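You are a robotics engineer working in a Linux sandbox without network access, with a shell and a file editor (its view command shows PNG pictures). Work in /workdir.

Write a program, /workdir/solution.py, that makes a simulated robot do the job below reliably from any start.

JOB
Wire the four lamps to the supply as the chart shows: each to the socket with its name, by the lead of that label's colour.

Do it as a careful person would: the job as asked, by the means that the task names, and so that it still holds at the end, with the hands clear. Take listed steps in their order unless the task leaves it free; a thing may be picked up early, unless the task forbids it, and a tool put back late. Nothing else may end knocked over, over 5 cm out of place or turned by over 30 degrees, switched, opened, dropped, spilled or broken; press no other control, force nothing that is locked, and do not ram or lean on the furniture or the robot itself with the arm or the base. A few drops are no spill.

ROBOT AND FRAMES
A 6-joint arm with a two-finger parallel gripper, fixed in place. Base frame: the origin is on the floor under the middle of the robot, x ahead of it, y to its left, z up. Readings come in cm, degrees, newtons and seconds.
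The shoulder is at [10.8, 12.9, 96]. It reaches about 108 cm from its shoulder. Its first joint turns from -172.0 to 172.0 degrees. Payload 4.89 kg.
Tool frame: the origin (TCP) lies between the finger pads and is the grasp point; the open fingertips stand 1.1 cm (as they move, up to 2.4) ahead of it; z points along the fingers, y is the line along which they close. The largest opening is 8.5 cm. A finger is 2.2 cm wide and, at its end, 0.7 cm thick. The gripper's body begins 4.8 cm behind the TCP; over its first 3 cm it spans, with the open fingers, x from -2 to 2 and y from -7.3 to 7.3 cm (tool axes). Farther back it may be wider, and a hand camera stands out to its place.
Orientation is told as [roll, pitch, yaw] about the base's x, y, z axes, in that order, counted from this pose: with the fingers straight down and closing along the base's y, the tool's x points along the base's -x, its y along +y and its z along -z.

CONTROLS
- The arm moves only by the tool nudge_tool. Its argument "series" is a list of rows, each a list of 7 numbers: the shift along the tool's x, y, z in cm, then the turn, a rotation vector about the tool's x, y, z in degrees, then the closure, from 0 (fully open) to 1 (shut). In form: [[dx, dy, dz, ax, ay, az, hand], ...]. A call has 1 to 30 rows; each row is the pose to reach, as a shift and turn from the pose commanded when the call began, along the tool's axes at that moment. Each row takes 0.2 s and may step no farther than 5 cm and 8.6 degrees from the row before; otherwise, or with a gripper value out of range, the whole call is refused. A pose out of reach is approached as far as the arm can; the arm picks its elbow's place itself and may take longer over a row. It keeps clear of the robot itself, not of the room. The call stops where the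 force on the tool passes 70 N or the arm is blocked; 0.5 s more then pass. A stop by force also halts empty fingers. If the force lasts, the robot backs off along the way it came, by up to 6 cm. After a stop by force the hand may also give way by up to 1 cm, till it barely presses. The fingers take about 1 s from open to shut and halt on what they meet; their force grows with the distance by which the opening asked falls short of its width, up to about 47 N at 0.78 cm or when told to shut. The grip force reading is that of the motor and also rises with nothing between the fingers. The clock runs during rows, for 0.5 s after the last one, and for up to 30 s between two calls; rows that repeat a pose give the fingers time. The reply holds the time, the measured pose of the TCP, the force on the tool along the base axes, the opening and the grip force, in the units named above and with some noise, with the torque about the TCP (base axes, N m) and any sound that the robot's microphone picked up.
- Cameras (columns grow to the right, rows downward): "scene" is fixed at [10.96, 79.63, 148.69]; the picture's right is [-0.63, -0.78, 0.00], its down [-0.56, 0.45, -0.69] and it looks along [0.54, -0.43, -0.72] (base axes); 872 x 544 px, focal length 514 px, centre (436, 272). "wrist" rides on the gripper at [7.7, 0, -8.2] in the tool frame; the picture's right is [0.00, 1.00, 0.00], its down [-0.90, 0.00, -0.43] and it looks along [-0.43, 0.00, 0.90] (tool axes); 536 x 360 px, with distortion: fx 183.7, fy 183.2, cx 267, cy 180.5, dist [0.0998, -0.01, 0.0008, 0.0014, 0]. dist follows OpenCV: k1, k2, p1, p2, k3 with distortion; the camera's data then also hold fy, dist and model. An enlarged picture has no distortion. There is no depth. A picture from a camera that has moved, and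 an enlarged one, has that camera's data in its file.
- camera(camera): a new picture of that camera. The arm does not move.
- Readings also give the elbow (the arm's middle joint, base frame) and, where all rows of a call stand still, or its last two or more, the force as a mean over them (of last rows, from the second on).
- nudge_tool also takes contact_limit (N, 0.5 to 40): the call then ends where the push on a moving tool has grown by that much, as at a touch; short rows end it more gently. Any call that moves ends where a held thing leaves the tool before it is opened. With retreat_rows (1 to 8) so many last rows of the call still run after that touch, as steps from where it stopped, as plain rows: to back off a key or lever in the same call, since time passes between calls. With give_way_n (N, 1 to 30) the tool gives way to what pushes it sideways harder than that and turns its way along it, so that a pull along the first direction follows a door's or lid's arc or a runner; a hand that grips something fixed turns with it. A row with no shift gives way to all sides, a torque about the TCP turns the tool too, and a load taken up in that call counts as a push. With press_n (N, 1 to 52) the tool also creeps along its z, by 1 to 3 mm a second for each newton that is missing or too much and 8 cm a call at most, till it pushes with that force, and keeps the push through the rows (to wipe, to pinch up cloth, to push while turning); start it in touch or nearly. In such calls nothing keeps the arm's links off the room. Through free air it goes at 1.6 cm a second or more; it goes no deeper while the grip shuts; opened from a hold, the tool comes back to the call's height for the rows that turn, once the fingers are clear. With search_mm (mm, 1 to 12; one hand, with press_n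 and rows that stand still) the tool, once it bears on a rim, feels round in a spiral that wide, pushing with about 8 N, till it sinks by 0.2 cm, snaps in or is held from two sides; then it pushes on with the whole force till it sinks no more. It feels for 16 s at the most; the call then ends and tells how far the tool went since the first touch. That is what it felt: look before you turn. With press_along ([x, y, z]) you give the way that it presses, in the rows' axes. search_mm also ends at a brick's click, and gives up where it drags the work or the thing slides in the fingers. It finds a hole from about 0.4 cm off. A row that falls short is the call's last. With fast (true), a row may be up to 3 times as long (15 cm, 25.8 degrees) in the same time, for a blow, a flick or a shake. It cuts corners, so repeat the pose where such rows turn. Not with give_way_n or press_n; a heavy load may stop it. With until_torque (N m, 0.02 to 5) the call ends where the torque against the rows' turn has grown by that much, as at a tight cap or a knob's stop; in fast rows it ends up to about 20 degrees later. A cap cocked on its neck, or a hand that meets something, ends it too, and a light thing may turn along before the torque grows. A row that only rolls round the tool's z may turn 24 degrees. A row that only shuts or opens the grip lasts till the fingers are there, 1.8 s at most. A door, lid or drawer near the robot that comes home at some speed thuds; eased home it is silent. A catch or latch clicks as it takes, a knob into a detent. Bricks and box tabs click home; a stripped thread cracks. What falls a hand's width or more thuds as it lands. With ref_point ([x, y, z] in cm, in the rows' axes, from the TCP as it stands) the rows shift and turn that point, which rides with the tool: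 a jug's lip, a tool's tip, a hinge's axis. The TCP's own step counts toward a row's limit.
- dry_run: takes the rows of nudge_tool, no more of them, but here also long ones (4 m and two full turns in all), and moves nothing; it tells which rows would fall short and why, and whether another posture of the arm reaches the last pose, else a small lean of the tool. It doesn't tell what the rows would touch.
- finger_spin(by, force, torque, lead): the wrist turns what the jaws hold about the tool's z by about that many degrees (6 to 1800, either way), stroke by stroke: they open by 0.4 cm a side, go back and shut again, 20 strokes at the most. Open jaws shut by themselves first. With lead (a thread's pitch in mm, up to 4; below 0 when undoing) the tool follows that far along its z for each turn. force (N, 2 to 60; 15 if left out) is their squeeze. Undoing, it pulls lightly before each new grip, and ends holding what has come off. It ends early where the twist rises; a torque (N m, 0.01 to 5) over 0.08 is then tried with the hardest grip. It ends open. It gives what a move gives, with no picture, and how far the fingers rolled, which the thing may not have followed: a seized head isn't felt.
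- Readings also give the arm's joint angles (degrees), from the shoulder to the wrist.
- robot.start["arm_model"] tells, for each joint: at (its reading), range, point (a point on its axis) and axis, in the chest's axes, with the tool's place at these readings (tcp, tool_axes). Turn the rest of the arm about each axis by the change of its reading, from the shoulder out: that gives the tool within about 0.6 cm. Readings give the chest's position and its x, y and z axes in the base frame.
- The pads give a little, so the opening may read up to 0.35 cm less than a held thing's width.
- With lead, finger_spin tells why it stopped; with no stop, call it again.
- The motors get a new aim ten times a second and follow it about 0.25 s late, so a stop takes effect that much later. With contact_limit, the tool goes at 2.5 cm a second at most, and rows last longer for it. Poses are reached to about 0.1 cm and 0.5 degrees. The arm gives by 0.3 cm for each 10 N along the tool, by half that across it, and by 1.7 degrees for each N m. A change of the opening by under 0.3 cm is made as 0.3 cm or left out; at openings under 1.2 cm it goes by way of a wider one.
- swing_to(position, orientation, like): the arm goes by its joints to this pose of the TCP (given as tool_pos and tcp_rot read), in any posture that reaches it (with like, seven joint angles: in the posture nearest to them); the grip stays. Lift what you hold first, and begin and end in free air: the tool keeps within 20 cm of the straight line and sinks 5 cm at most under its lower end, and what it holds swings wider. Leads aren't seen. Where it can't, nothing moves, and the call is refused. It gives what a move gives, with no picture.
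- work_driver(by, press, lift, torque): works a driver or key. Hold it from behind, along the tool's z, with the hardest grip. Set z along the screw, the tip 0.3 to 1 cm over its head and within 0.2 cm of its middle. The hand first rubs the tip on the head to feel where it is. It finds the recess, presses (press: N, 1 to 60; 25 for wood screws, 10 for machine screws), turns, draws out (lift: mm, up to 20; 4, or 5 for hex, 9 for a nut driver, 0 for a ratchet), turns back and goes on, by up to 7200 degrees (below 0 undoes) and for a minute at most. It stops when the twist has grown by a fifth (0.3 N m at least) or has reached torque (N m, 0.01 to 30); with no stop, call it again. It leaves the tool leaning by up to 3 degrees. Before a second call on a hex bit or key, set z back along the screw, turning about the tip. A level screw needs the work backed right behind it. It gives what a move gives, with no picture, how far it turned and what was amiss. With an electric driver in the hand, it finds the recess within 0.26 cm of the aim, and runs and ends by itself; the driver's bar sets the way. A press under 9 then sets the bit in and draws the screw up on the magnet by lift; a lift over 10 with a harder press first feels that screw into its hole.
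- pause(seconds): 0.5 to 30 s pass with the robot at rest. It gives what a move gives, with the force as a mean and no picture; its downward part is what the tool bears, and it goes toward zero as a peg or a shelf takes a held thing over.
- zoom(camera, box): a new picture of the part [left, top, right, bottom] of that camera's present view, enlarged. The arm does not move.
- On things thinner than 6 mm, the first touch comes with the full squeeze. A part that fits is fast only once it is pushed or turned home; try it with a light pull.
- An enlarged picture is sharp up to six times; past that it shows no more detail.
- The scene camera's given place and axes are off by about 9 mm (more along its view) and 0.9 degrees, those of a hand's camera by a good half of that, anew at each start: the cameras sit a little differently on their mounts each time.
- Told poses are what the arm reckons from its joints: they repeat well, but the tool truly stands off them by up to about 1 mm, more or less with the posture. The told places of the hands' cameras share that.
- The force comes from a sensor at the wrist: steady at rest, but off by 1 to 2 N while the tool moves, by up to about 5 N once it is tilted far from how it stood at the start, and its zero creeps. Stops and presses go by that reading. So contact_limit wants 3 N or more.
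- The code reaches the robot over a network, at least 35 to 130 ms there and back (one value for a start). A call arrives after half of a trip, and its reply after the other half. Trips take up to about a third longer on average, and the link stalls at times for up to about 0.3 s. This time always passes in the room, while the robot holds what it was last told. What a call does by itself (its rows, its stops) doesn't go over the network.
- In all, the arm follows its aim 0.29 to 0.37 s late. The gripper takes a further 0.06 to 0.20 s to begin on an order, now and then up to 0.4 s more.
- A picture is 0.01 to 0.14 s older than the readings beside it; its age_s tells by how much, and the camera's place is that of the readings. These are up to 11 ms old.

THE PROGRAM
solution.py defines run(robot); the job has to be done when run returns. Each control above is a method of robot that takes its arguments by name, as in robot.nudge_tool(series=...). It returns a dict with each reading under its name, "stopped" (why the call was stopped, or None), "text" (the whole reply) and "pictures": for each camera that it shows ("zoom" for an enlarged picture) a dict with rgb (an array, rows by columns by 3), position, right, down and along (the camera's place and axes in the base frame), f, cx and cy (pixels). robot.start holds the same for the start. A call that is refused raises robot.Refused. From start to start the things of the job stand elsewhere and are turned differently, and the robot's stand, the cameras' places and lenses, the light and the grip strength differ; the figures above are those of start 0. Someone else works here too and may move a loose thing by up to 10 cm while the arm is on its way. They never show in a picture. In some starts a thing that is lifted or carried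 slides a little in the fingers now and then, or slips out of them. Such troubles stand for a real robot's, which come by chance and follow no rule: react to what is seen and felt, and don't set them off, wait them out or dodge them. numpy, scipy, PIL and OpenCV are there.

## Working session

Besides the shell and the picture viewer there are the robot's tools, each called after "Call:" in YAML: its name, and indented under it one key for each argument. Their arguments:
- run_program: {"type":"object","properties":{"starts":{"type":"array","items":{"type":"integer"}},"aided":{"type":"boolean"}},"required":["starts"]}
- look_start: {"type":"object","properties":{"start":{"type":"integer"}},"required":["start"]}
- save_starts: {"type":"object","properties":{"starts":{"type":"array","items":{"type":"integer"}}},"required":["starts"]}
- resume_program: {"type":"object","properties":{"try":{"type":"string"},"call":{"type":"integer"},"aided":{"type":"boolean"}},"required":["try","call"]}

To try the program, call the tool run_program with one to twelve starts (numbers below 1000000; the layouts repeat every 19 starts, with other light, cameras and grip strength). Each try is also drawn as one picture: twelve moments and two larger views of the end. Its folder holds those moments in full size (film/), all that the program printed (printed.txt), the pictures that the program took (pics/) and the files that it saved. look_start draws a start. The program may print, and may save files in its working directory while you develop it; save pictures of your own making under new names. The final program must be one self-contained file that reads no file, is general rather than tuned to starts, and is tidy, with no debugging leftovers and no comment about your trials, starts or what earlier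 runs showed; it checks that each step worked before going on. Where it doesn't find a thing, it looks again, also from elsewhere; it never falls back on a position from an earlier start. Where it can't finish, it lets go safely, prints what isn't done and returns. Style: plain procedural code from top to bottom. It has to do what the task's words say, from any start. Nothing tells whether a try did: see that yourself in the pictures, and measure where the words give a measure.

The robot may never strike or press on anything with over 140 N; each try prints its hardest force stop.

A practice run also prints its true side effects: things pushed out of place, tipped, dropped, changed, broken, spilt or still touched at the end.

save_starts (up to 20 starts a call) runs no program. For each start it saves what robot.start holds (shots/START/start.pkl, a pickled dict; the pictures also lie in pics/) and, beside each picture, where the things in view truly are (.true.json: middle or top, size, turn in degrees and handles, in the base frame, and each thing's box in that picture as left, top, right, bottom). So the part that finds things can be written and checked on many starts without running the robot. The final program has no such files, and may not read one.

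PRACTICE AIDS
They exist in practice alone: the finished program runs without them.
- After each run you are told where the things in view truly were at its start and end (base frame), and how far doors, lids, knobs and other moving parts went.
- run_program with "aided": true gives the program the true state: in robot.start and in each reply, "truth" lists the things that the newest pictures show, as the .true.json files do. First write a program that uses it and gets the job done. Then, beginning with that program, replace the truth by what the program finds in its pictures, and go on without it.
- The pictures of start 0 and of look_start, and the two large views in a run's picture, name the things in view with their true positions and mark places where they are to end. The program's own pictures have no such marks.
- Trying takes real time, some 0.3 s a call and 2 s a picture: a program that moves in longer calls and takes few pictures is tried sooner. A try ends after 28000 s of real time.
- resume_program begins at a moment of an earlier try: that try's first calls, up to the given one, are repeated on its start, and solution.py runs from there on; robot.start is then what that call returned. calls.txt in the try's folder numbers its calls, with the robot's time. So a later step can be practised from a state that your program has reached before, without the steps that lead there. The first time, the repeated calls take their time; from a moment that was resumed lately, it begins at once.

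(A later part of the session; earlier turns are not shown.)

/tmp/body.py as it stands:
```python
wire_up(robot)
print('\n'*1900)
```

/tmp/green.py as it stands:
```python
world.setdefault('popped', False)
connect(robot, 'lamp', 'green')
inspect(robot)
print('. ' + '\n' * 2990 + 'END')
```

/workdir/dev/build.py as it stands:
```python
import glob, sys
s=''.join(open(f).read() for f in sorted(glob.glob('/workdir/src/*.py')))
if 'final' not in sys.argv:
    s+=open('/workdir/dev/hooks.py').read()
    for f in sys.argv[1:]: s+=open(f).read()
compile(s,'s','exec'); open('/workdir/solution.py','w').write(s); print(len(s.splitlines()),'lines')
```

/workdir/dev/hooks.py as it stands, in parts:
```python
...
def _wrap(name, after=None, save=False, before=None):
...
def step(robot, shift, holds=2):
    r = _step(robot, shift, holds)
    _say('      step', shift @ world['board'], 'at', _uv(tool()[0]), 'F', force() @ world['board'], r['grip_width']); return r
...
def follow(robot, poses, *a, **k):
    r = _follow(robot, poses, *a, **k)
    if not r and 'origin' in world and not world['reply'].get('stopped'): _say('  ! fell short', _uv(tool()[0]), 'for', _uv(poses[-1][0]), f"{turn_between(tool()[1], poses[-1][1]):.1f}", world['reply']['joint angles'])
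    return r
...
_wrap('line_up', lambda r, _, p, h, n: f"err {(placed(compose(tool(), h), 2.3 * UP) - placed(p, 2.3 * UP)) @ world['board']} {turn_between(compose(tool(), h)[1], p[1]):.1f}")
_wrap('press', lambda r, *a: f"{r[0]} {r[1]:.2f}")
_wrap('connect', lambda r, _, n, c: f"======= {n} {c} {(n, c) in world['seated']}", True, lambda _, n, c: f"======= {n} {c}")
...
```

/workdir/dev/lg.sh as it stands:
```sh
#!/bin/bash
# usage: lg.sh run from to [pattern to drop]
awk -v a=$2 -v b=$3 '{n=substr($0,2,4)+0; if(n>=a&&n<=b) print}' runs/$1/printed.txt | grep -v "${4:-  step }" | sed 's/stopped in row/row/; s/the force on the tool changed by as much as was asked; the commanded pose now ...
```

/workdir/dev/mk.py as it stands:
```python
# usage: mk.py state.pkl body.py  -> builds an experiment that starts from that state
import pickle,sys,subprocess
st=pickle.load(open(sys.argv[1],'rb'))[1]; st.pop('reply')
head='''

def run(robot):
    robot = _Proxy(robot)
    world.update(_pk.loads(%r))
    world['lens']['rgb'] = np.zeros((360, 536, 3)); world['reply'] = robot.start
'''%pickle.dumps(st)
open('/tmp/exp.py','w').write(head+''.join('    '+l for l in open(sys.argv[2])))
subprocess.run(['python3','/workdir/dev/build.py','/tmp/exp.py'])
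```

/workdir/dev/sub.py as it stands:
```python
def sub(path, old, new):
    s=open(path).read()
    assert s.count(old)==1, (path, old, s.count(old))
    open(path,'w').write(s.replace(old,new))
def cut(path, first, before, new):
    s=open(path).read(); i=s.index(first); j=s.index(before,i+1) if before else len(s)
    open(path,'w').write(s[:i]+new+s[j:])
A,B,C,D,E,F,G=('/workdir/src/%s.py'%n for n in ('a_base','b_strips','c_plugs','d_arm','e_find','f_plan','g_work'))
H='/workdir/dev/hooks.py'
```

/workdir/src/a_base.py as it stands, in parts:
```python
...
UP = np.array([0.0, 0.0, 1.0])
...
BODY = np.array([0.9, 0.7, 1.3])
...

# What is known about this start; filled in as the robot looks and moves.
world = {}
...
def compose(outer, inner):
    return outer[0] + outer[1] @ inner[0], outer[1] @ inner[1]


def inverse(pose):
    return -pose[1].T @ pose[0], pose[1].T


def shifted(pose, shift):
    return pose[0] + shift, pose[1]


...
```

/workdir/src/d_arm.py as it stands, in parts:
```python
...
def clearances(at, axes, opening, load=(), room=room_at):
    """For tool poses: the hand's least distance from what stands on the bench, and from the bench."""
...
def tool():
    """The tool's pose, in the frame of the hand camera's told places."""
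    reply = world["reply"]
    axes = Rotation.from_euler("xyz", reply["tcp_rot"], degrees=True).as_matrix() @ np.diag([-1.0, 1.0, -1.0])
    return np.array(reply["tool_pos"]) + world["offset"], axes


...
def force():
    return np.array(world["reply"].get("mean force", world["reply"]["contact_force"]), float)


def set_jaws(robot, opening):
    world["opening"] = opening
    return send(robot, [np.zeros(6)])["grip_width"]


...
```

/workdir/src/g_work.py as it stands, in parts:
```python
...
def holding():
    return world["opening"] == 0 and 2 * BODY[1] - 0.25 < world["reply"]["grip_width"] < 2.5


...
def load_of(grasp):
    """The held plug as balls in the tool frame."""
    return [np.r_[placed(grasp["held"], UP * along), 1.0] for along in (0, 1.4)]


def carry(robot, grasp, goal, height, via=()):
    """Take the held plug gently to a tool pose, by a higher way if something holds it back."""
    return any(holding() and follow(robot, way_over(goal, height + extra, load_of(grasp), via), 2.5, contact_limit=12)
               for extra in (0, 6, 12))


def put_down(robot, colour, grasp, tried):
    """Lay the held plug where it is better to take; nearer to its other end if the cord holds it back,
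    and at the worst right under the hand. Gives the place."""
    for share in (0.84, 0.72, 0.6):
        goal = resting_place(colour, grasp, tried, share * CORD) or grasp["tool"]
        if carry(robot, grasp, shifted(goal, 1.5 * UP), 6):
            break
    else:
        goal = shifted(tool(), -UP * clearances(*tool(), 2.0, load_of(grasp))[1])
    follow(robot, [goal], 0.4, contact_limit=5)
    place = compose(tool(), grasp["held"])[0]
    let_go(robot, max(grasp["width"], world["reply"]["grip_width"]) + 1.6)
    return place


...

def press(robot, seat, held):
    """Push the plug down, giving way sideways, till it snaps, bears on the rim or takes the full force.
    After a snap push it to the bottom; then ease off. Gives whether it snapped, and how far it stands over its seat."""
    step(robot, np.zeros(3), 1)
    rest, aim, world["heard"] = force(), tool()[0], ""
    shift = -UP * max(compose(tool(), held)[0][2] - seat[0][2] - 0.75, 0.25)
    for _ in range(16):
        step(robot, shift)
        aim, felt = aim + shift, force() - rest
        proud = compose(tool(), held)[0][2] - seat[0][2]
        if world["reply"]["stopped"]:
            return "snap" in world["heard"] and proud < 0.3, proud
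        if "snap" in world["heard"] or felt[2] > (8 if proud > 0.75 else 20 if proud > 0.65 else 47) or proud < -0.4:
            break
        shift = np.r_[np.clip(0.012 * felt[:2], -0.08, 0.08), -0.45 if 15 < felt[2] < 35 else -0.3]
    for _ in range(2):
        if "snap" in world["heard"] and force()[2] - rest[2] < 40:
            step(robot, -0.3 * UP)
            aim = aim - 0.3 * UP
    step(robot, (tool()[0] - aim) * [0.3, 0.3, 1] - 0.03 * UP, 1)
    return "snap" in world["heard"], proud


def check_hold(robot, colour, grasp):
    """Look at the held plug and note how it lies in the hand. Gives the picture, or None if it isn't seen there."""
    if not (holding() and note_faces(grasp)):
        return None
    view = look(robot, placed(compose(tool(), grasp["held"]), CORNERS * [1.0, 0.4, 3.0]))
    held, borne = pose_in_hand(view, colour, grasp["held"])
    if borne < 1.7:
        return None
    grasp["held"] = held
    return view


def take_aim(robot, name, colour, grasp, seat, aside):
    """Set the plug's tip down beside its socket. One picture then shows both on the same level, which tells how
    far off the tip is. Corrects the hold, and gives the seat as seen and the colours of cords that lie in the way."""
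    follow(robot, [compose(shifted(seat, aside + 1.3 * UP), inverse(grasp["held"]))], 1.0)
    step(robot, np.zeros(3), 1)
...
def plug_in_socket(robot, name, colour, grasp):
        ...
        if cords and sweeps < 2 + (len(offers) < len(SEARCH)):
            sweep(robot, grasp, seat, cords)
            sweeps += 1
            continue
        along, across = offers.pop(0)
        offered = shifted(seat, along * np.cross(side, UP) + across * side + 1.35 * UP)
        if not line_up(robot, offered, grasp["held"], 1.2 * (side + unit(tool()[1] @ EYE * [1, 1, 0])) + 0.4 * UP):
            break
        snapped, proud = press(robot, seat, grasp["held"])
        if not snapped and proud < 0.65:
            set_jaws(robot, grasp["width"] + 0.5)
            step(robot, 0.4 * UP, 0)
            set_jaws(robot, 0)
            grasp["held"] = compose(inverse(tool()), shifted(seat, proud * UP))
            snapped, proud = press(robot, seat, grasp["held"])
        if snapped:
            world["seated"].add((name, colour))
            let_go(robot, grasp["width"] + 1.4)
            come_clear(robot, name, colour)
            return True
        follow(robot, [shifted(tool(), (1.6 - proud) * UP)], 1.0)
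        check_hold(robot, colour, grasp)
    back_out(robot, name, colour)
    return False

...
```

View /workdir/dev/v.png

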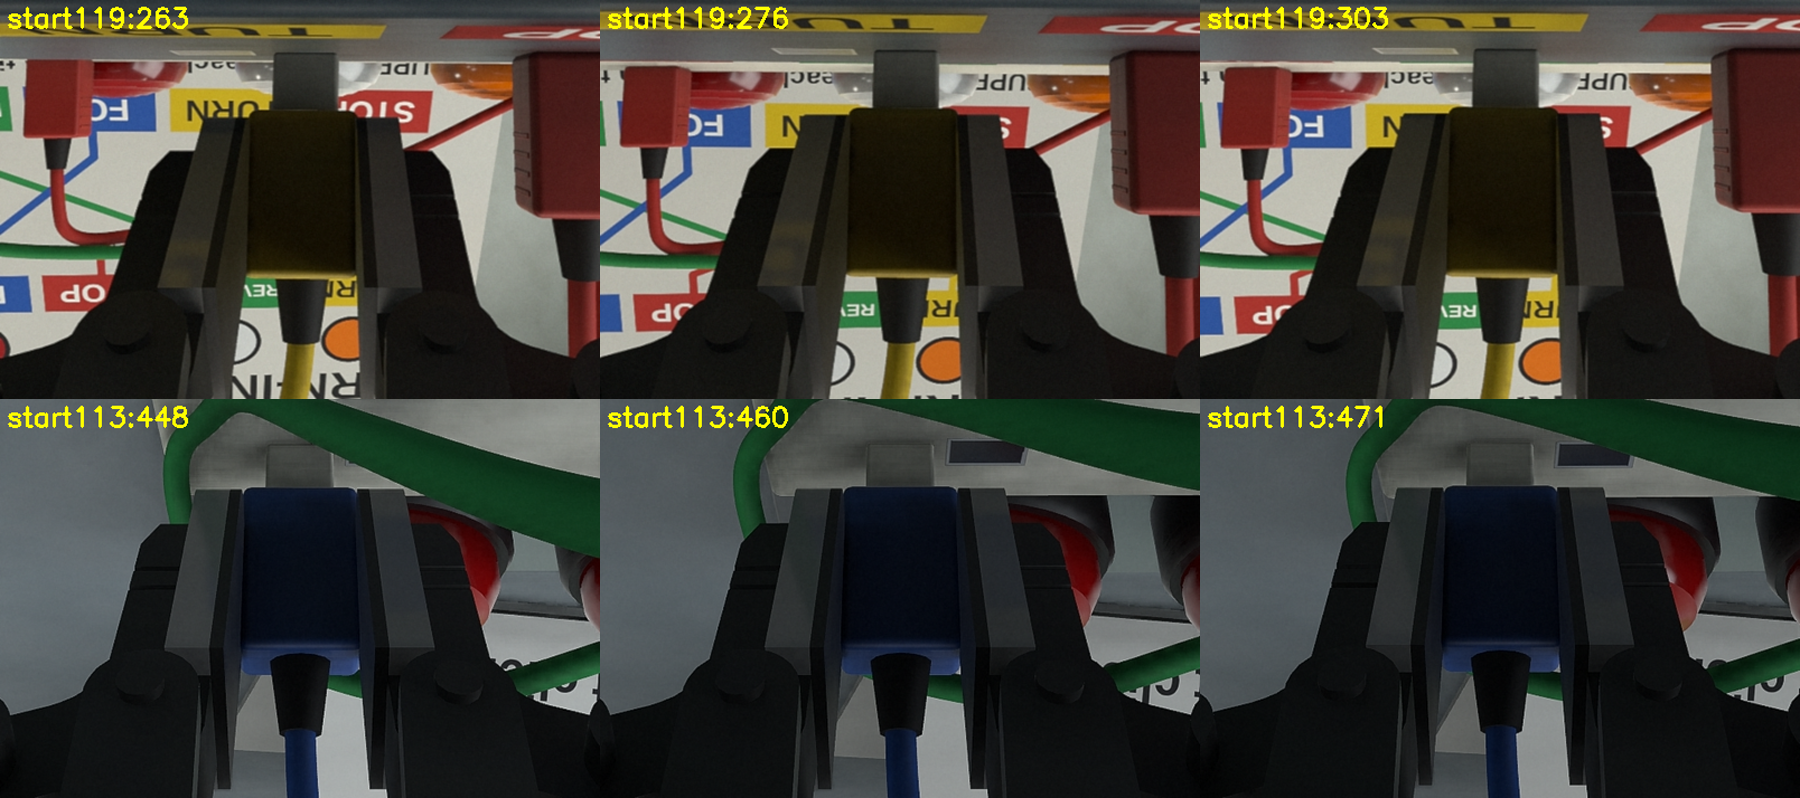

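```bash
cd /workdir && grep -h "press -> True" runs/036_*/printed.txt runs/041_*/printed.txt | awk '{print $NF}' | grep -v s | sort -n | uniq -c | tr '\n' ';'; echo; dev/lg.sh 041_start119 308 320 | cut -c1-150; grep -h -B1 "press -> False 0.[0-6]" runs/036_*/printed.txt runs/041_*/printed.txt | cut -c1-150;  grep -h "press -> False -" runs/036_*/printed.txt runs/041_*/printed.txt | cut -c1-150; grep -n "step" runs/041_start119/printed.txt | sed -n '/ 30[89] /p;/ 31[0-9] /p' | cut -c1-150
```

```text
      1 -0.05;      3 -0.04;      6 -0.03;     14 -0.02;     17 -0.01;     16 -0.00;     15 0.00;     21 0.01;     19 0.02;      8 0.03;      6 0.04;      4 0.05;      3 0.06;      4 0.08;      7 0.09;      1 0.10;      3 0.11;      1 0.14;      1 0.15;      1 0.17;
[ 308  538.6] line_up -> err [-0.01  0.04  0.02] 0.1 
[ 315  546.0]   ! nudge_tool None snap F [-2.4, 0.2, 21.1] w 1.81 at [-2.98 -2.27  6.42]
[ 318  550.9] press -> True 0.11 
221:[ 309  539.6]       step [0. 0. 0.] at [-3.02 -2.16  7.77] F [-1.01 -2.88 -0.78] 1.81
222:[ 310  540.9]       step [ 0.    0.   -0.62] at [-3.02 -2.27  7.26] F [-1.35 -5.93  2.31] 1.81
223:[ 311  542.2]       step [-0.   -0.04 -0.3 ] at [-3.04 -2.29  7.07] F [-2.43 -6.3   5.47] 1.81
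224:[ 312  543.5]       step [-0.02 -0.04 -0.3 ] at [-3.06 -2.3   6.96] F [-0.08 -5.24  8.45] 1.81
225:[ 313  544.8]       step [ 0.01 -0.03 -0.3 ] at [-3.06 -2.33  6.93] F [-2.09 -4.6  14.21] 1.81
226:[ 314  546.0]       step [-0.01 -0.02 -0.3 ] at [-3.05 -2.34  6.9 ] F [-2.85 -4.17 21.96] 1.81
228:[ 315  547.3]       step [-0.02 -0.02 -0.45] at [-3.05 -2.3   6.46] F [-2.03 -1.69 21.45] 1.81
229:[ 316  548.6]       step [ 0.   0.  -0.3] at [-3.05 -2.31  6.45] F [-1.07 -1.05 27.84] 1.81
230:[ 317  549.8]       step [ 0.   0.  -0.3] at [-3.05 -2.31  6.44] F [-1.3  -0.89 34.66] 1.81
231:[ 318  550.9]       step [ 0.   -0.    1.51] at [-3.05 -2.25  6.49] F [-0.07 -0.07  2.5 ] 1.81
```

```bash
cd /workdir && cat > /tmp/pr.py <<'EOF'
import glob,re
out=[]
for f in sorted(glob.glob('runs/036_*/printed.txt')+glob.glob('runs/041_*/printed.txt')):
    L=[l for l in open(f) if l.strip()]
    for i,l in enumerate(L):
        m=re.search(r'press -> True (\S+)',l)
        if m:
            j=i-1; zs=[]
            while 'snap' not in L[j]:
                k=re.search(r'at \[\s*(\S+)\s+(\S+)\s+([\d.]+)\s*\]',L[j]); zs.append(float(k.group(3))); j-=1
            zs=zs[::-1]
            out.append((round(float(m.group(1))-(zs[0]-zs[-2]),2),float(m.group(1)),f.split('/')[1],l[:6],round(zs[-1]-zs[-2],2)))
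out.sort(); print([o[0] for o in out]); print(out[-8:])
EOF
python3 /tmp/pr.py
```

```text
[-0.08, -0.06, -0.05, -0.05, -0.05, -0.05, -0.05, -0.05, -0.04, -0.04, -0.04, -0.04, -0.04, -0.04, -0.04, -0.04, -0.03, -0.03, -0.03, -0.03, -0.03, -0.03, -0.03, -0.03, -0.03, -0.03, -0.03, -0.03, -0.03, -0.03, -0.03, -0.03, -0.02, -0.02, -0.02, -0.02, -0.02, -0.02, -0.02, -0.02, -0.02, -0.02, -0.02, -0.02, -0.02, -0.02, -0.02, -0.02, -0.02, -0.02, -0.02, -0.02, -0.02, -0.02, -0.02, -0.02, -0.02, -0.02, -0.01, -0.01, -0.01, -0.01, -0.01, -0.01, -0.01, -0.01, -0.01, -0.01, -0.01, -0.01, -0.01, -0.01, -0.01, -0.01, -0.01, -0.01, -0.01, -0.01, -0.01, -0.01, -0.01, -0.01, -0.01, -0.01, -0.01, -0.01, -0.01, -0.01, -0.01, -0.01, -0.01, -0.01, -0.01, -0.01, 0.0, -0.0, 0.0, 0.0, 0.0, 0.0, 0.0, 0.0, 0.0, 0.0, 0.0, -0.0, 0.0, 0.0, -0.0, 0.0, 0.0, 0.0, 0.0, 0.0, 0.0, -0.0, -0.0, 0.0, -0.0, 0.0, -0.0, 0.01, 0.01, 0.01, 0.01, 0.01, 0.01, 0.01, 0.01, 0.01, 0.01, 0.01, 0.01, 0.01, 0.01, 0.01, 0.01, 0.02, 0.02, 0.02, 0.02, 0.02, 0.02, 0.02, 0.02, 0.02, 0.02, 0.02, 0.03, 0.03, 0.09]
[(0.02, 0.04, '036_start108', '[  65 ', 0.06), (0.02, 0.04, '036_start111', '[ 109 ', 0.02), (0.02, 0.04, '041_start118', '[ 162 ', 0.03), (0.02, 0.04, '041_start130', '[ 383 ', 0.03), (0.02, 0.17, '041_start113', '[ 482 ', 0.03), (0.03, 0.04, '036_start107', '[ 377 ', 0.02), (0.03, 0.08, '041_start115', '[  90 ', 0.02), (0.09, 0.11, '041_start119', '[ 318 ', 0.05)]
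```

```bash
cd /workdir && cat > /tmp/p.py <<'EOF'
exec(open('/workdir/dev/sub.py').read())
cut(G,'def press(','def check_hold(','''def press(robot, seat, held):
    """Push the plug down, giving way sideways, till it snaps, bears on the rim or takes the full force.
    After a snap push it to the bottom; then ease off. Gives how far it then stood over its seat."""
    def proud():
        return compose(tool(), held)[0][2] - seat[0][2]

    step(robot, np.zeros(3), 1)
    rest, aim, shift = force(), tool()[0], -UP * max(proud() - 0.75, 0.25)
    for _ in range(16):
        if step(robot, shift)["stopped"]:
            return proud()
        aim, felt, left = aim + shift, force() - rest, proud()
        if "snap" in world["heard"] or felt[2] > (8 if left > 0.75 else 20 if left > 0.65 else 47) or left < -0.4:
            break
        shift = np.r_[np.clip(0.012 * felt[:2], -0.08, 0.08), -0.45 if 15 < felt[2] < 35 else -0.3]
    for _ in range(2):
        if "snap" in world["heard"] and force()[2] - rest[2] < 40:
            step(robot, -0.3 * UP)
            aim = aim - 0.3 * UP
    left = proud()
    step(robot, (tool()[0] - aim) * [0.3, 0.3, 1] - 0.03 * UP, 1)
    return left


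def push_home(robot, seat, grasp):
    """Press the plug in. If it enters but isn't home, the pads may bear on the strip: grip higher and press again.
    Gives whether it snapped and went all the way down, and how far it stands over its seat."""
    world["heard"] = ""
    proud = press(robot, seat, grasp["held"])
    if proud < 0.65 and (proud > 0.06 or "snap" not in world["heard"]):
        set_jaws(robot, grasp["width"] + 0.5)
        step(robot, 0.4 * UP, 0)
        set_jaws(robot, 0)
        grasp["held"] = compose(inverse(tool()), shifted(seat, proud * UP))
        proud = press(robot, seat, grasp["held"])
    return "snap" in world["heard"] and proud < 0.2, proud


''')
sub(G,'''        snapped, proud = press(robot, seat, grasp["held"])
        if not snapped and proud < 0.65:
            set_jaws(robot, grasp["width"] + 0.5)
            step(robot, 0.4 * UP, 0)
            set_jaws(robot, 0)
            grasp["held"] = compose(inverse(tool()), shifted(seat, proud * UP))
            snapped, proud = press(robot, seat, grasp["held"])
        if snapped:
''','''        home, proud = push_home(robot, seat, grasp)
        if home:
''')
sub(G,'''        if carry(robot, grasp, shifted(goal, 1.5 * UP), 6):
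            break
    else:
        goal = shifted(tool(), -UP * clearances(*tool(), 2.0, load_of(grasp))[1])
    follow(robot, [goal], 0.4, contact_limit=5)
    place = compose(tool(), grasp["held"])[0]
''','''        if carry(robot, grasp, shifted(goal, 1.5 * UP), 6) or not holding():
            break
    else:
        goal = shifted(tool(), -UP * clearances(*tool(), 2.0, load_of(grasp))[1])
    if holding():
        follow(robot, [goal], 0.4, contact_limit=5)
    place = np.r_[compose(tool(), grasp["held"])[0][:2], world["bench"] + BODY[1]]
''')
sub(A,'# What is known about this start; filled','# What is known about the scene; filled')
sub(H,'''_wrap('press', lambda r, *a: f"{r[0]} {r[1]:.2f}")''','''_wrap('press', lambda r, *a: f"{'snap' in world['heard']} {r:.2f}")''')
EOF
python3 /tmp/p.py; cat dev/sum.sh; ls runs/041_start119/*connect.pkl; sed "s/'lamp', 'green'/'supply', 'yellow'/" /tmp/green.py > /tmp/y2.py; python3 dev/mk.py runs/041_start119/d0324_connect.pkl /tmp/y2.py
```

```text
#!/bin/bash
for r in "$@"; do echo "== $r"; grep "connect ->\|press -> False\|  ! \|inspect\|APART\|CORDS\|resting_place\|choose_grasp\|take -> False\|plug_in -> None\|survey -> \[\]\|socket_seen -> None\|bring_over -> False\|Not done\|refused\|Traceback" runs/$r/printed.txt | sed 's/stopped in row/row/; s/the force on the tool changed by as much as was asked; the commanded pose now lies on the row.s line, as far along as the tool got/LIMIT/; s/choose_grasp -> //; s/held \[[^]]*\]//; s/gap 0.30//; s/connect -> =======/=/; s/nudge_tool //; s/ open [0-9.]*  */ /; s/ yaw -\?0.0//; s/resting_place -> /rest /; s/down -\?0 roll 0//; s/([0-9.]*s)//' | grep -v "None snap" | cut -c1-125 | awk '{sub(/ +[0-9.]+\]/,"]"); printf "%s", $0; if ($0 ~ /\] = |inspect|Not done/) printf "\n"; else printf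 " "}' | tr -s ' '; done
runs/041_start119/d0088_connect.pkl
runs/041_start119/d0145_connect.pkl
runs/041_start119/d0200_connect.pkl
runs/041_start119/d0240_connect.pkl
runs/041_start119/d0324_connect.pkl
runs/041_start119/d0370_connect.pkl
runs/041_start119/d0412_connect.pkl
runs/041_start119/d0455_connect.pkl
1701 lines
```

Call:
resume_program:
  try: "041_start119"
  call: 240

```text
start 119: the program ran to its end; ended at 587 s after 100 calls; force stops 0; side effects: none; picture: runs/042_start119/film.png
truly, at the start (base frame, cm): blue test lead middle [44.7, 73.7, 74.4]; blue plug middle [31.9, 73.7, 74.7], turned -80.0 degrees; blue plug middle [32.8, 69.0, 74.7], turned -80.0 degrees; red test lead middle [49.9, 73.1, 74.3]; red plug middle [38.8, 66.7, 74.8], turned -48.0 degrees; red plug middle [41.9, 62.9, 74.7], turned -53.0 degrees; green test lead middle [83.4, 39.8, 74.5]; green plug middle [71.6, 34.3, 74.7], turned -53.0 degrees; green plug middle [74.3, 30.9, 74.8], turned -59.0 degrees; yellow test lead middle [82.5, 34.3, 74.5]; yellow plug middle [78.9, 22.3, 74.7], turned -6.0 degrees; yellow plug middle [83.7, 21.2, 74.7], turned -6.0 degrees
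truly, at the end (base frame, cm): blue test lead middle [44.3, 67.5, 75.9]; blue plug middle [32.2, 73.3, 74.7], turned -111.0 degrees; blue plug middle [32.7, 68.9, 74.7], turned -113.0 degrees; red test lead middle [56.4, 60.7, 81.4]; red plug middle [47.7, 53.4, 79.5], turned -45.0 degrees; red plug middle [65.7, 53.1, 78.7], turned -43.0 degrees; green test lead middle [65.5, 48.6, 82.8]; green plug middle [60.1, 58.7, 78.7], turned -47.0 degrees; green plug middle [60.4, 40.7, 79.5], turned -44.0 degrees; yellow test lead middle [65.7, 43.9, 81.5]; yellow plug middle [51.9, 49.1, 79.5], turned -44.0 degrees; yellow plug middle [75.9, 29.8, 74.9], turned 41.0 degrees






















































































































































































































































































































































































































































































































































































































































































































































































































































































































































































































































































































































































































































































































































































































































































































































































































































































































































































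









































































































































































































































































































































































































































































































































































































































































































































































































END
```

```bash
cd /workdir && dev/lg.sh 042_start119 0 200 | grep -v "    fit" | cut -c1-150 | tail -42; grep "step" runs/042_start119/printed.txt | tail -18 | cut -c1-130
```

```text
END
[  65  536.7]       step [ 0.    0.   -0.13] at [-4.51 -2.25  7.38] F [-1.45 -2.7   4.52] 1.81
[  67  539.1]       step [0.   0.   0.75] at [-4.51 -2.23  7.91] F [-0.79 -2.75 -0.7 ] 1.81
[  71  545.2]       step [0. 0. 0.] at [-2.99 -2.28  7.71] F [-1.5  -3.32 -0.7 ] 1.81
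[  72  546.5]       step [ 0.    0.   -0.56] at [-2.97 -2.34  7.26] F [-1.28 -5.98  2.77] 1.81
[  73  547.8]       step [ 0.   -0.03 -0.3 ] at [-2.98 -2.4   7.06] F [-1.38 -3.91  5.25] 1.81
[  74  549.0]       step [ 0.   -0.01 -0.3 ] at [-2.98 -2.36  6.96] F [-2.7  -6.37  8.59] 1.81
[  75  550.3]       step [-0.01 -0.04 -0.3 ] at [-2.99 -2.39  6.93] F [-2.11 -4.06 14.56] 1.81
[  76  551.6]       step [-0.01 -0.01 -0.45] at [-3.01 -2.45  6.9 ] F [-2.5  -4.41 23.35] 1.81
[  77  552.9]       step [-0.01 -0.01 -0.45] at [-3.02 -2.37  6.44] F [-1.58 -3.6  23.34] 1.81
[  78  554.1]       step [ 0.   0.  -0.3] at [-3.02 -2.39  6.43] F [-2.51 -3.52 30.6 ] 1.81
[  79  555.4]       step [ 0.   0.  -0.3] at [-3.02 -2.4   6.42] F [-2.75 -3.52 37.61] 1.81
[  80  556.5]       step [ 0.   -0.01  1.64] at [-3.01 -2.33  6.48] F [-1.42 -1.83  3.3 ] 1.81
[  82  559.1]       step [0.  0.  0.4] at [-3.03 -2.34  6.79] F [-0.94 -3.18 -0.8 ] 2.27
[  84  561.4]       step [0. 0. 0.] at [-3.01 -2.33  6.77] F [-0.99 -3.08 -0.93] 1.81
[  85  562.7]       step [ 0.    0.   -0.25] at [-3.01 -2.34  6.76] F [-1.1  -3.96  3.06] 1.81
[  86  564.0]       step [ 0.   0.  -0.3] at [-3.01 -2.36  6.66] F [-1.6  -3.61  8.68] 1.81
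[  87  565.3]       step [ 0.   0.  -0.3] at [-3.   -2.37  6.65] F [-1.63 -3.64 14.76] 1.81
[  88  566.4]       step [ 0.   -0.01  0.7 ] at [-3.01 -2.33  6.68] F [-1.28 -1.55  0.8 ] 1.81
```

```bash
cd /workdir && rm -rf dev/src_bak7 && cp -r src dev/src_bak7 && python3 dev/build.py
```

```text
1691 lines
```

Call:
run_program:
  starts: [121,122,123,125,126,127,128,129,135,138,143,149]
  aided: false

```text
start 121: the program ran to its end; ended at 972 s after 440 calls; force stops 0; side effects: none; picture: runs/043_start121/film.png
truly, at the start (base frame, cm): blue test lead middle [31.8, 66.4, 74.3]; blue plug middle [25.9, 55.0, 74.7], turned -16.0 degrees; blue plug middle [30.6, 53.6, 74.7], turned -16.0 degrees; red test lead middle [50.0, 63.3, 74.3]; red plug middle [40.1, 55.9, 74.7], turned -32.0 degrees; red plug middle [44.1, 53.4, 74.7], turned -32.0 degrees; green test lead middle [67.4, 18.3, 74.3]; green plug middle [59.0, 8.1, 74.7], turned -11.0 degrees; green plug middle [63.7, 7.2, 74.7], turned -11.0 degrees; yellow test lead middle [90.6, 13.1, 74.3]; yellow plug middle [78.9, 8.0, 74.7], turned -56.0 degrees; yellow plug middle [81.6, 4.0, 74.7], turned -56.0 degrees
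truly, at the end (base frame, cm): blue test lead middle [59.9, 34.7, 85.2]; blue plug middle [67.9, 29.7, 78.7], turned -45.0 degrees; blue plug middle [52.7, 27.2, 79.5], turned -45.0 degrees; red test lead middle [56.8, 40.2, 81.2]; red plug middle [44.2, 35.7, 79.5], turned 135.0 degrees; red plug middle [62.2, 35.4, 78.7], turned -44.0 degrees; green test lead middle [64.1, 32.7, 83.6]; green plug middle [56.5, 41.0, 78.7], turned -46.0 degrees; green plug middle [56.9, 23.0, 79.5], turned -44.0 degrees; yellow test lead middle [56.2, 37.6, 84.2]; yellow plug middle [48.5, 31.5, 79.5], turned -44.0 degrees; yellow plug middle [50.9, 46.7, 78.7], turned -46.0 degrees























































































































































































































































































































































































































































































































































































































































































































































































































































































































































































































































































































































































































































































































































































































































































































































































































































































































































































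































































































































































































































































































































































































































































































































































































































































































































































































END open: []

start 122: the program ran to its end; ended at 905 s after 455 calls; force stops 1, the hardest at 70 N; side effects: none; picture: runs/043_start122/film.png
truly, at the start (base frame, cm): blue test lead middle [33.8, 73.9, 74.3]; blue plug middle [25.7, 63.9, 74.7], turned -28.0 degrees; blue plug middle [29.9, 61.6, 74.7], turned -28.0 degrees; red test lead middle [47.6, 75.7, 74.3]; red plug middle [38.6, 69.0, 74.7], turned -67.0 degrees; red plug middle [40.4, 64.6, 74.7], turned -67.0 degrees; green test lead middle [62.5, 37.8, 74.3]; green plug middle [50.1, 33.1, 74.7], turned -45.0 degrees; green plug middle [53.5, 29.7, 74.7], turned -45.0 degrees; yellow test lead middle [73.3, 31.9, 74.3]; yellow plug middle [63.5, 23.7, 74.7], turned -39.0 degrees; yellow plug middle [67.2, 20.6, 74.7], turned -39.0 degrees
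truly, at the end (base frame, cm): blue test lead middle [59.8, 55.9, 85.6]; blue plug middle [67.9, 50.9, 78.7], turned -45.0 degrees; blue plug middle [52.7, 48.4, 79.5], turned -45.0 degrees; red test lead middle [49.8, 62.8, 81.9]; red plug middle [44.2, 56.9, 79.5], turned -45.0 degrees; red plug middle [62.2, 56.6, 78.7], turned -44.0 degrees; green test lead middle [64.3, 54.1, 83.2]; green plug middle [56.6, 62.2, 78.7], turned -46.0 degrees; green plug middle [56.9, 44.2, 79.5], turned -44.0 degrees; yellow test lead middle [56.2, 59.7, 84.8]; yellow plug middle [48.5, 52.7, 79.5], turned -44.0 degrees; yellow plug middle [50.9, 67.9, 78.7], turned -45.0 degrees























































































































































































































































































































































































































































































































































































































































































































































































































































































































































































































































































































































































































































































































































































































































































































































































































































































































































































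































































































































































































































































































































































































































































































































































































































































































































































































END open: []

start 123: the program ran to its end; ended at 876 s after 455 calls; force stops 0; side effects: none; picture: runs/043_start123/film.png
truly, at the start (base frame, cm): blue test lead middle [36.1, 65.6, 74.3]; blue plug middle [26.6, 56.8, 74.7], turned -36.0 degrees; blue plug middle [30.5, 54.0, 74.7], turned -36.0 degrees; red test lead middle [42.4, 53.4, 74.3]; red plug middle [33.3, 46.4, 74.7], turned -63.0 degrees; red plug middle [35.5, 42.1, 74.7], turned -63.0 degrees; green test lead middle [84.8, 40.2, 74.3]; green plug middle [75.0, 31.3, 74.7], turned -14.0 degrees; green plug middle [79.6, 30.1, 74.7], turned -14.0 degrees; yellow test lead middle [77.5, 23.9, 74.3]; yellow plug middle [67.7, 15.6, 74.7], turned -6.0 degrees; yellow plug middle [72.5, 15.2, 74.7], turned -6.0 degrees
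truly, at the end (base frame, cm): blue test lead middle [63.4, 45.2, 85.7]; blue plug middle [71.4, 40.3, 78.7], turned -45.0 degrees; blue plug middle [56.2, 37.8, 79.5], turned -45.0 degrees; red test lead middle [57.6, 53.1, 81.8]; red plug middle [47.8, 46.3, 79.5], turned -46.0 degrees; red plug middle [65.8, 45.9, 78.7], turned -44.0 degrees; green test lead middle [66.0, 38.9, 85.2]; green plug middle [60.1, 51.6, 78.7], turned -47.0 degrees; green plug middle [60.4, 33.5, 79.5], turned -45.0 degrees; yellow test lead middle [59.2, 51.0, 85.2]; yellow plug middle [52.0, 42.1, 79.5], turned -45.0 degrees; yellow plug middle [54.3, 57.3, 78.9], turned -45.0 degrees























































































































































































































































































































































































































































































































































































































































































































































































































































































































































































































































































































































































































































































































































































































































































































































































































































































































































































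































































































































































































































































































































































































































































































































































































































































































































































































END open: []

start 125: the program ran to its end; ended at 821 s after 406 calls; force stops 0; side effects: none; picture: runs/043_start125/film.png
truly, at the start (base frame, cm): blue test lead middle [43.2, 68.1, 74.3]; blue plug middle [34.2, 59.0, 74.7], turned -34.0 degrees; blue plug middle [38.1, 56.3, 74.7], turned -34.0 degrees; red test lead middle [55.8, 56.4, 74.3]; red plug middle [44.2, 53.2, 74.7], turned -78.0 degrees; red plug middle [45.2, 48.5, 74.7], turned -78.0 degrees; green test lead middle [80.7, 14.9, 74.3]; green plug middle [68.2, 11.8, 74.7], turned -65.0 degrees; green plug middle [70.2, 7.5, 74.7], turned -65.0 degrees; yellow test lead middle [94.3, 25.2, 74.3]; yellow plug middle [90.1, 13.0, 74.7], turned -8.0 degrees; yellow plug middle [94.9, 12.3, 74.7], turned -8.0 degrees
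truly, at the end (base frame, cm): blue test lead middle [67.9, 33.9, 86.6]; blue plug middle [75.0, 29.7, 78.7], turned -45.0 degrees; blue plug middle [59.8, 27.2, 79.5], turned -45.0 degrees; red test lead middle [61.4, 43.0, 83.2]; red plug middle [51.3, 35.7, 79.5], turned -46.0 degrees; red plug middle [69.3, 35.3, 78.7], turned -44.0 degrees; green test lead middle [71.1, 33.6, 84.3]; green plug middle [63.6, 41.0, 78.7], turned -46.0 degrees; green plug middle [64.0, 23.0, 79.5], turned -45.0 degrees; yellow test lead middle [62.6, 38.7, 86.0]; yellow plug middle [55.5, 31.5, 79.5], turned -45.0 degrees; yellow plug middle [58.0, 46.7, 78.7], turned -46.0 degrees























































































































































































































































































































































































































































































































































































































































































































































































































































































































































































































































































































































































































































































































































































































































































































































































































































































































































































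































































































































































































































































































































































































































































































































































































































































































































































































END open: []

start 126: the program ran to its end; ended at 929 s after 469 calls; force stops 0; side effects: none; picture: runs/043_start126/film.png
truly, at the start (base frame, cm): blue test lead middle [35.2, 82.1, 74.3]; blue plug middle [24.2, 75.5, 74.7], turned -48.0 degrees; blue plug middle [27.4, 71.9, 74.7], turned -48.0 degrees; red test lead middle [42.5, 59.1, 74.4]; red plug middle [38.5, 50.0, 74.7], turned -47.0 degrees; red plug middle [41.8, 46.5, 74.7], turned -47.0 degrees; green test lead middle [74.3, 36.3, 74.3]; green plug middle [63.6, 28.7, 74.7], turned -36.0 degrees; green plug middle [67.4, 25.9, 74.7], turned -36.0 degrees; yellow test lead middle [84.3, 24.7, 74.3]; yellow plug middle [72.2, 20.2, 74.7], turned -59.0 degrees; yellow plug middle [74.7, 16.1, 74.7], turned -59.0 degrees
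truly, at the end (base frame, cm): blue test lead middle [60.5, 45.3, 82.6]; blue plug middle [71.4, 47.4, 78.7], turned -45.0 degrees; blue plug middle [56.2, 44.9, 79.5], turned -43.0 degrees; red test lead middle [53.6, 59.3, 82.0]; red plug middle [47.7, 53.4, 79.5], turned -46.0 degrees; red plug middle [65.7, 53.1, 78.7], turned -43.0 degrees; green test lead middle [67.7, 50.5, 84.5]; green plug middle [60.1, 58.7, 78.7], turned -46.0 degrees; green plug middle [60.4, 40.7, 79.5], turned -45.0 degrees; yellow test lead middle [59.2, 57.1, 84.9]; yellow plug middle [52.0, 49.2, 79.5], turned -44.0 degrees; yellow plug middle [54.4, 64.3, 78.7], turned -45.0 degrees























































































































































































































































































































































































































































































































































































































































































































































































































































































































































































































































































































































































































































































































































































































































































































































































































































































































































































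































































































































































































































































































































































































































































































































































































































































































































































































END open: []

start 127: the program ran to its end; ended at 1018 s after 523 calls; force stops 0; side effects: none; picture: runs/043_start127/film.png
truly, at the start (base frame, cm): blue test lead middle [42.2, 66.6, 74.3]; blue plug middle [32.4, 58.2, 74.7], turned -39.0 degrees; blue plug middle [36.2, 55.2, 74.7], turned -39.0 degrees; red test lead middle [51.0, 55.9, 74.3]; red plug middle [41.6, 48.4, 74.7], turned -56.0 degrees; red plug middle [44.3, 44.4, 74.7], turned -56.0 degrees; green test lead middle [75.5, 29.8, 74.3]; green plug middle [63.3, 25.6, 74.7], turned -28.0 degrees; green plug middle [67.5, 23.4, 74.7], turned -28.0 degrees; yellow test lead middle [87.7, 29.4, 74.3]; yellow plug middle [78.8, 20.2, 74.7], turned -34.0 degrees; yellow plug middle [82.8, 17.6, 74.7], turned -34.0 degrees
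truly, at the end (base frame, cm): blue test lead middle [71.0, 44.5, 87.0]; blue plug middle [78.5, 40.3, 78.7], turned -45.0 degrees; blue plug middle [63.3, 37.8, 79.5], turned -45.0 degrees; red test lead middle [65.1, 53.7, 82.7]; red plug middle [54.8, 46.3, 79.5], turned -46.0 degrees; red plug middle [72.8, 46.0, 78.7], turned -43.0 degrees; green test lead middle [72.4, 38.7, 80.0]; green plug middle [67.2, 51.6, 78.7], turned -46.0 degrees; green plug middle [67.5, 33.6, 79.5], turned -44.0 degrees; yellow test lead middle [66.0, 49.4, 86.5]; yellow plug middle [59.1, 42.1, 79.5], turned -44.0 degrees; yellow plug middle [61.5, 57.3, 78.7], turned -45.0 degrees























































































































































































































































































































































































































































































































































































































































































































































































































































































































































































































































































































































































































































































































































































































































































































































































































































































































































































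































































































































































































































































































































































































































































































































































































































































































































































































END open: []

start 128: the program ran to its end; ended at 871 s after 440 calls; force stops 0; side effects: none; picture: runs/043_start128/film.png
truly, at the start (base frame, cm): blue test lead middle [34.0, 70.7, 74.3]; blue plug middle [28.8, 60.2, 74.7], turned -35.0 degrees; blue plug middle [32.8, 57.5, 74.7], turned -35.0 degrees; red test lead middle [50.5, 74.8, 74.3]; red plug middle [38.1, 71.6, 74.7], turned -65.0 degrees; red plug middle [40.1, 67.3, 74.7], turned -65.0 degrees; green test lead middle [88.6, 43.9, 74.3]; green plug middle [77.3, 37.7, 74.7], turned -50.0 degrees; green plug middle [80.4, 34.0, 74.7], turned -50.0 degrees; yellow test lead middle [78.7, 31.6, 74.3]; yellow plug middle [66.2, 32.1, 74.7], turned -30.0 degrees; yellow plug middle [70.4, 29.7, 74.7], turned -30.0 degrees
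truly, at the end (base frame, cm): blue test lead middle [64.0, 51.7, 87.4]; blue plug middle [71.4, 47.4, 78.7], turned -45.0 degrees; blue plug middle [56.2, 44.9, 79.5], turned -45.0 degrees; red test lead middle [57.7, 53.5, 81.9]; red plug middle [47.7, 53.4, 79.5], turned 134.0 degrees; red plug middle [65.8, 53.1, 78.7], turned -44.0 degrees; green test lead middle [67.8, 51.6, 83.6]; green plug middle [60.1, 58.7, 78.7], turned -46.0 degrees; green plug middle [60.5, 40.7, 79.5], turned -45.0 degrees; yellow test lead middle [47.9, 57.8, 80.3]; yellow plug middle [52.0, 49.2, 79.5], turned -47.0 degrees; yellow plug middle [54.4, 64.4, 78.7], turned 135.0 degrees























































































































































































































































































































































































































































































































































































































































































































































































































































































































































































































































































































































































































































































































































































































































































































































































































































































































































































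































































































































































































































































































































































































































































































































































































































































































































































































END open: []

start 129: the program ran to its end; ended at 836 s after 436 calls; force stops 0; side effects: none; picture: runs/043_start129/film.png
truly, at the start (base frame, cm): blue test lead middle [55.7, 66.6, 74.4]; blue plug middle [43.3, 62.6, 74.7], turned -63.0 degrees; blue plug middle [45.8, 58.9, 74.7], turned -61.0 degrees; red test lead middle [51.6, 57.0, 74.3]; red plug middle [40.9, 50.1, 74.7], turned -45.0 degrees; red plug middle [44.1, 46.5, 74.7], turned -46.0 degrees; green test lead middle [75.9, 20.5, 74.3]; green plug middle [65.8, 11.9, 74.7], turned -25.0 degrees; green plug middle [70.2, 9.8, 74.7], turned -25.0 degrees; yellow test lead middle [99.3, 23.9, 74.3]; yellow plug middle [92.0, 13.3, 74.7], turned -24.0 degrees; yellow plug middle [96.4, 11.4, 74.7], turned -24.0 degrees
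truly, at the end (base frame, cm): blue test lead middle [70.3, 38.2, 85.7]; blue plug middle [78.5, 33.2, 78.7], turned -45.0 degrees; blue plug middle [63.3, 30.8, 79.5], turned -45.0 degrees; red test lead middle [65.3, 46.6, 83.4]; red plug middle [54.8, 39.3, 79.5], turned -46.0 degrees; red plug middle [72.8, 38.9, 78.7], turned -44.0 degrees; green test lead middle [74.8, 36.4, 83.9]; green plug middle [67.2, 44.5, 78.7], turned -46.0 degrees; green plug middle [67.6, 26.5, 79.5], turned -44.0 degrees; yellow test lead middle [66.7, 42.0, 85.2]; yellow plug middle [59.1, 35.0, 79.5], turned -44.0 degrees; yellow plug middle [61.5, 50.2, 78.7], turned -46.0 degrees























































































































































































































































































































































































































































































































































































































































































































































































































































































































































































































































































































































































































































































































































































































































































































































































































































































































































































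































































































































































































































































































































































































































































































































































































































































































































































































END open: []

start 135: the program ran to its end; ended at 1009 s after 482 calls; force stops 0; side effects: none; picture: runs/043_start135/film.png
truly, at the start (base frame, cm): blue test lead middle [26.5, 83.2, 74.3]; blue plug middle [18.7, 73.0, 74.7], turned -26.0 degrees; blue plug middle [23.0, 70.9, 74.7], turned -26.0 degrees; red test lead middle [43.8, 65.6, 74.3]; red plug middle [33.7, 58.3, 74.7], turned -51.0 degrees; red plug middle [36.8, 54.6, 74.7], turned -51.0 degrees; green test lead middle [61.1, 28.2, 74.3]; green plug middle [50.9, 19.8, 74.7], turned -15.0 degrees; green plug middle [55.5, 18.5, 74.7], turned -15.0 degrees; yellow test lead middle [82.4, 25.9, 74.3]; yellow plug middle [78.2, 13.8, 74.7], turned -9.0 degrees; yellow plug middle [82.9, 13.1, 74.7], turned -9.0 degrees
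truly, at the end (base frame, cm): blue test lead middle [53.1, 40.6, 87.6]; blue plug middle [60.8, 36.7, 78.7], turned -46.0 degrees; blue plug middle [45.6, 34.3, 79.5], turned -45.0 degrees; red test lead middle [47.5, 50.1, 82.5]; red plug middle [37.2, 42.8, 79.5], turned -46.0 degrees; red plug middle [55.1, 42.4, 78.7], turned -43.0 degrees; green test lead middle [56.9, 39.4, 83.5]; green plug middle [49.5, 48.1, 78.7], turned -46.0 degrees; green plug middle [49.9, 30.1, 79.5], turned -44.0 degrees; yellow test lead middle [48.1, 45.7, 87.0]; yellow plug middle [41.4, 38.5, 79.5], turned -44.0 degrees; yellow plug middle [43.8, 53.7, 78.7], turned -46.0 degrees























































































































































































































































































































































































































































































































































































































































































































































































































































































































































































































































































































































































































































































































































































































































































































































































































































































































































































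































































































































































































































































































































































































































































































































































































































































































































































































END open: []

start 138: the program ran to its end; ended at 881 s after 449 calls; force stops 0; side effects: none; picture: runs/043_start138/film.png
truly, at the start (base frame, cm): blue test lead middle [44.8, 73.7, 74.4]; blue plug middle [32.0, 73.7, 74.7], turned -80.0 degrees; blue plug middle [32.8, 69.0, 74.7], turned -80.0 degrees; red test lead middle [49.9, 73.1, 74.3]; red plug middle [38.9, 66.7, 74.8], turned -48.0 degrees; red plug middle [42.0, 62.9, 74.7], turned -53.0 degrees; green test lead middle [83.4, 39.7, 74.5]; green plug middle [71.6, 34.3, 74.7], turned -53.0 degrees; green plug middle [74.3, 30.9, 74.8], turned -59.0 degrees; yellow test lead middle [82.6, 34.3, 74.5]; yellow plug middle [78.9, 22.3, 74.7], turned -6.0 degrees; yellow plug middle [83.7, 21.2, 74.7], turned -6.0 degrees
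truly, at the end (base frame, cm): blue test lead middle [57.9, 48.1, 85.0]; blue plug middle [71.4, 47.3, 78.7], turned -45.0 degrees; blue plug middle [56.2, 44.9, 79.5], turned -44.0 degrees; red test lead middle [55.8, 57.4, 86.4]; red plug middle [47.8, 53.3, 79.5], turned -45.0 degrees; red plug middle [65.8, 53.0, 78.7], turned -43.0 degrees; green test lead middle [60.2, 48.1, 85.2]; green plug middle [60.1, 58.7, 78.7], turned -47.0 degrees; green plug middle [60.4, 40.7, 79.5], turned -45.0 degrees; yellow test lead middle [57.4, 52.6, 84.2]; yellow plug middle [54.4, 64.4, 78.7], turned -47.0 degrees; yellow plug middle [52.0, 49.2, 79.5], turned -44.0 degrees























































































































































































































































































































































































































































































































































































































































































































































































































































































































































































































































































































































































































































































































































































































































































































































































































































































































































































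































































































































































































































































































































































































































































































































































































































































































































































































END open: []

start 143: the program ran to its end; ended at 907 s after 493 calls; force stops 0; side effects: none; picture: runs/043_start143/film.png
truly, at the start (base frame, cm): blue test lead middle [44.1, 76.4, 74.4]; blue plug middle [30.9, 77.7, 74.7], turned -84.0 degrees; blue plug middle [32.1, 73.1, 74.7], turned -87.0 degrees; red test lead middle [44.2, 70.2, 74.5]; red plug middle [38.0, 58.8, 74.7], turned -19.0 degrees; red plug middle [42.7, 57.5, 74.7], turned -18.0 degrees; green test lead middle [86.4, 31.4, 74.4]; green plug middle [73.4, 30.4, 74.7], turned -80.0 degrees; green plug middle [75.0, 26.0, 74.7], turned -73.0 degrees; yellow test lead middle [93.7, 25.8, 74.4]; yellow plug middle [83.6, 18.1, 74.7], turned -45.0 degrees; yellow plug middle [87.0, 14.8, 74.7], turned -42.0 degrees
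truly, at the end (base frame, cm): blue test lead middle [61.3, 44.9, 84.9]; blue plug middle [71.4, 40.3, 78.7], turned -45.0 degrees; blue plug middle [56.2, 37.8, 79.5], turned -44.0 degrees; red test lead middle [56.0, 52.3, 82.2]; red plug middle [47.8, 46.3, 79.5], turned -46.0 degrees; red plug middle [65.8, 46.0, 78.7], turned -45.0 degrees; green test lead middle [66.4, 43.5, 83.3]; green plug middle [60.1, 51.6, 78.7], turned -46.0 degrees; green plug middle [60.4, 33.6, 79.5], turned -43.0 degrees; yellow test lead middle [58.8, 45.7, 84.4]; yellow plug middle [52.0, 42.1, 79.5], turned -47.0 degrees; yellow plug middle [54.3, 57.3, 79.1], turned -45.0 degrees























































































































































































































































































































































































































































































































































































































































































































































































































































































































































































































































































































































































































































































































































































































































































































































































































































































































































































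













































































































































































































































































































































































































































































































































































































































































































































































END open: [('lamp', 'yellow')]

start 149: the program ran to its end; ended at 805 s after 420 calls; force stops 0; side effects: none; picture: runs/043_start149/film.png
truly, at the start (base frame, cm): blue test lead middle [38.3, 69.1, 74.3]; blue plug middle [28.1, 61.2, 74.7], turned -42.0 degrees; blue plug middle [31.7, 58.0, 74.7], turned -41.0 degrees; red test lead middle [40.5, 58.7, 74.3]; red plug middle [33.7, 47.8, 74.7], turned -21.0 degrees; red plug middle [38.2, 46.1, 74.7], turned -21.0 degrees; green test lead middle [88.9, 35.4, 76.0]; green plug middle [77.2, 30.8, 74.7], turned -53.0 degrees; green plug middle [80.1, 26.9, 74.7], turned -53.0 degrees; yellow test lead middle [87.6, 25.7, 74.3]; yellow plug middle [81.4, 14.5, 74.7], turned -18.0 degrees; yellow plug middle [85.9, 13.0, 74.7], turned -18.0 degrees
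truly, at the end (base frame, cm): blue test lead middle [67.6, 40.6, 87.5]; blue plug middle [74.9, 36.7, 78.7], turned -45.0 degrees; blue plug middle [59.8, 34.3, 79.5], turned -45.0 degrees; red test lead middle [61.6, 50.1, 83.1]; red plug middle [51.3, 42.8, 79.5], turned -45.0 degrees; red plug middle [69.3, 42.4, 78.7], turned -45.0 degrees; green test lead middle [71.3, 40.7, 84.4]; green plug middle [63.7, 48.0, 78.7], turned -45.0 degrees; green plug middle [64.0, 30.1, 79.5], turned -43.0 degrees; yellow test lead middle [62.4, 45.7, 86.6]; yellow plug middle [55.5, 38.6, 79.5], turned -44.0 degrees; yellow plug middle [58.0, 53.7, 78.7], turned -46.0 degrees























































































































































































































































































































































































































































































































































































































































































































































































































































































































































































































































































































































































































































































































































































































































































































































































































































































































































































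































































































































































































































































































































































































































































































































































































































































































































































































END open: []
```

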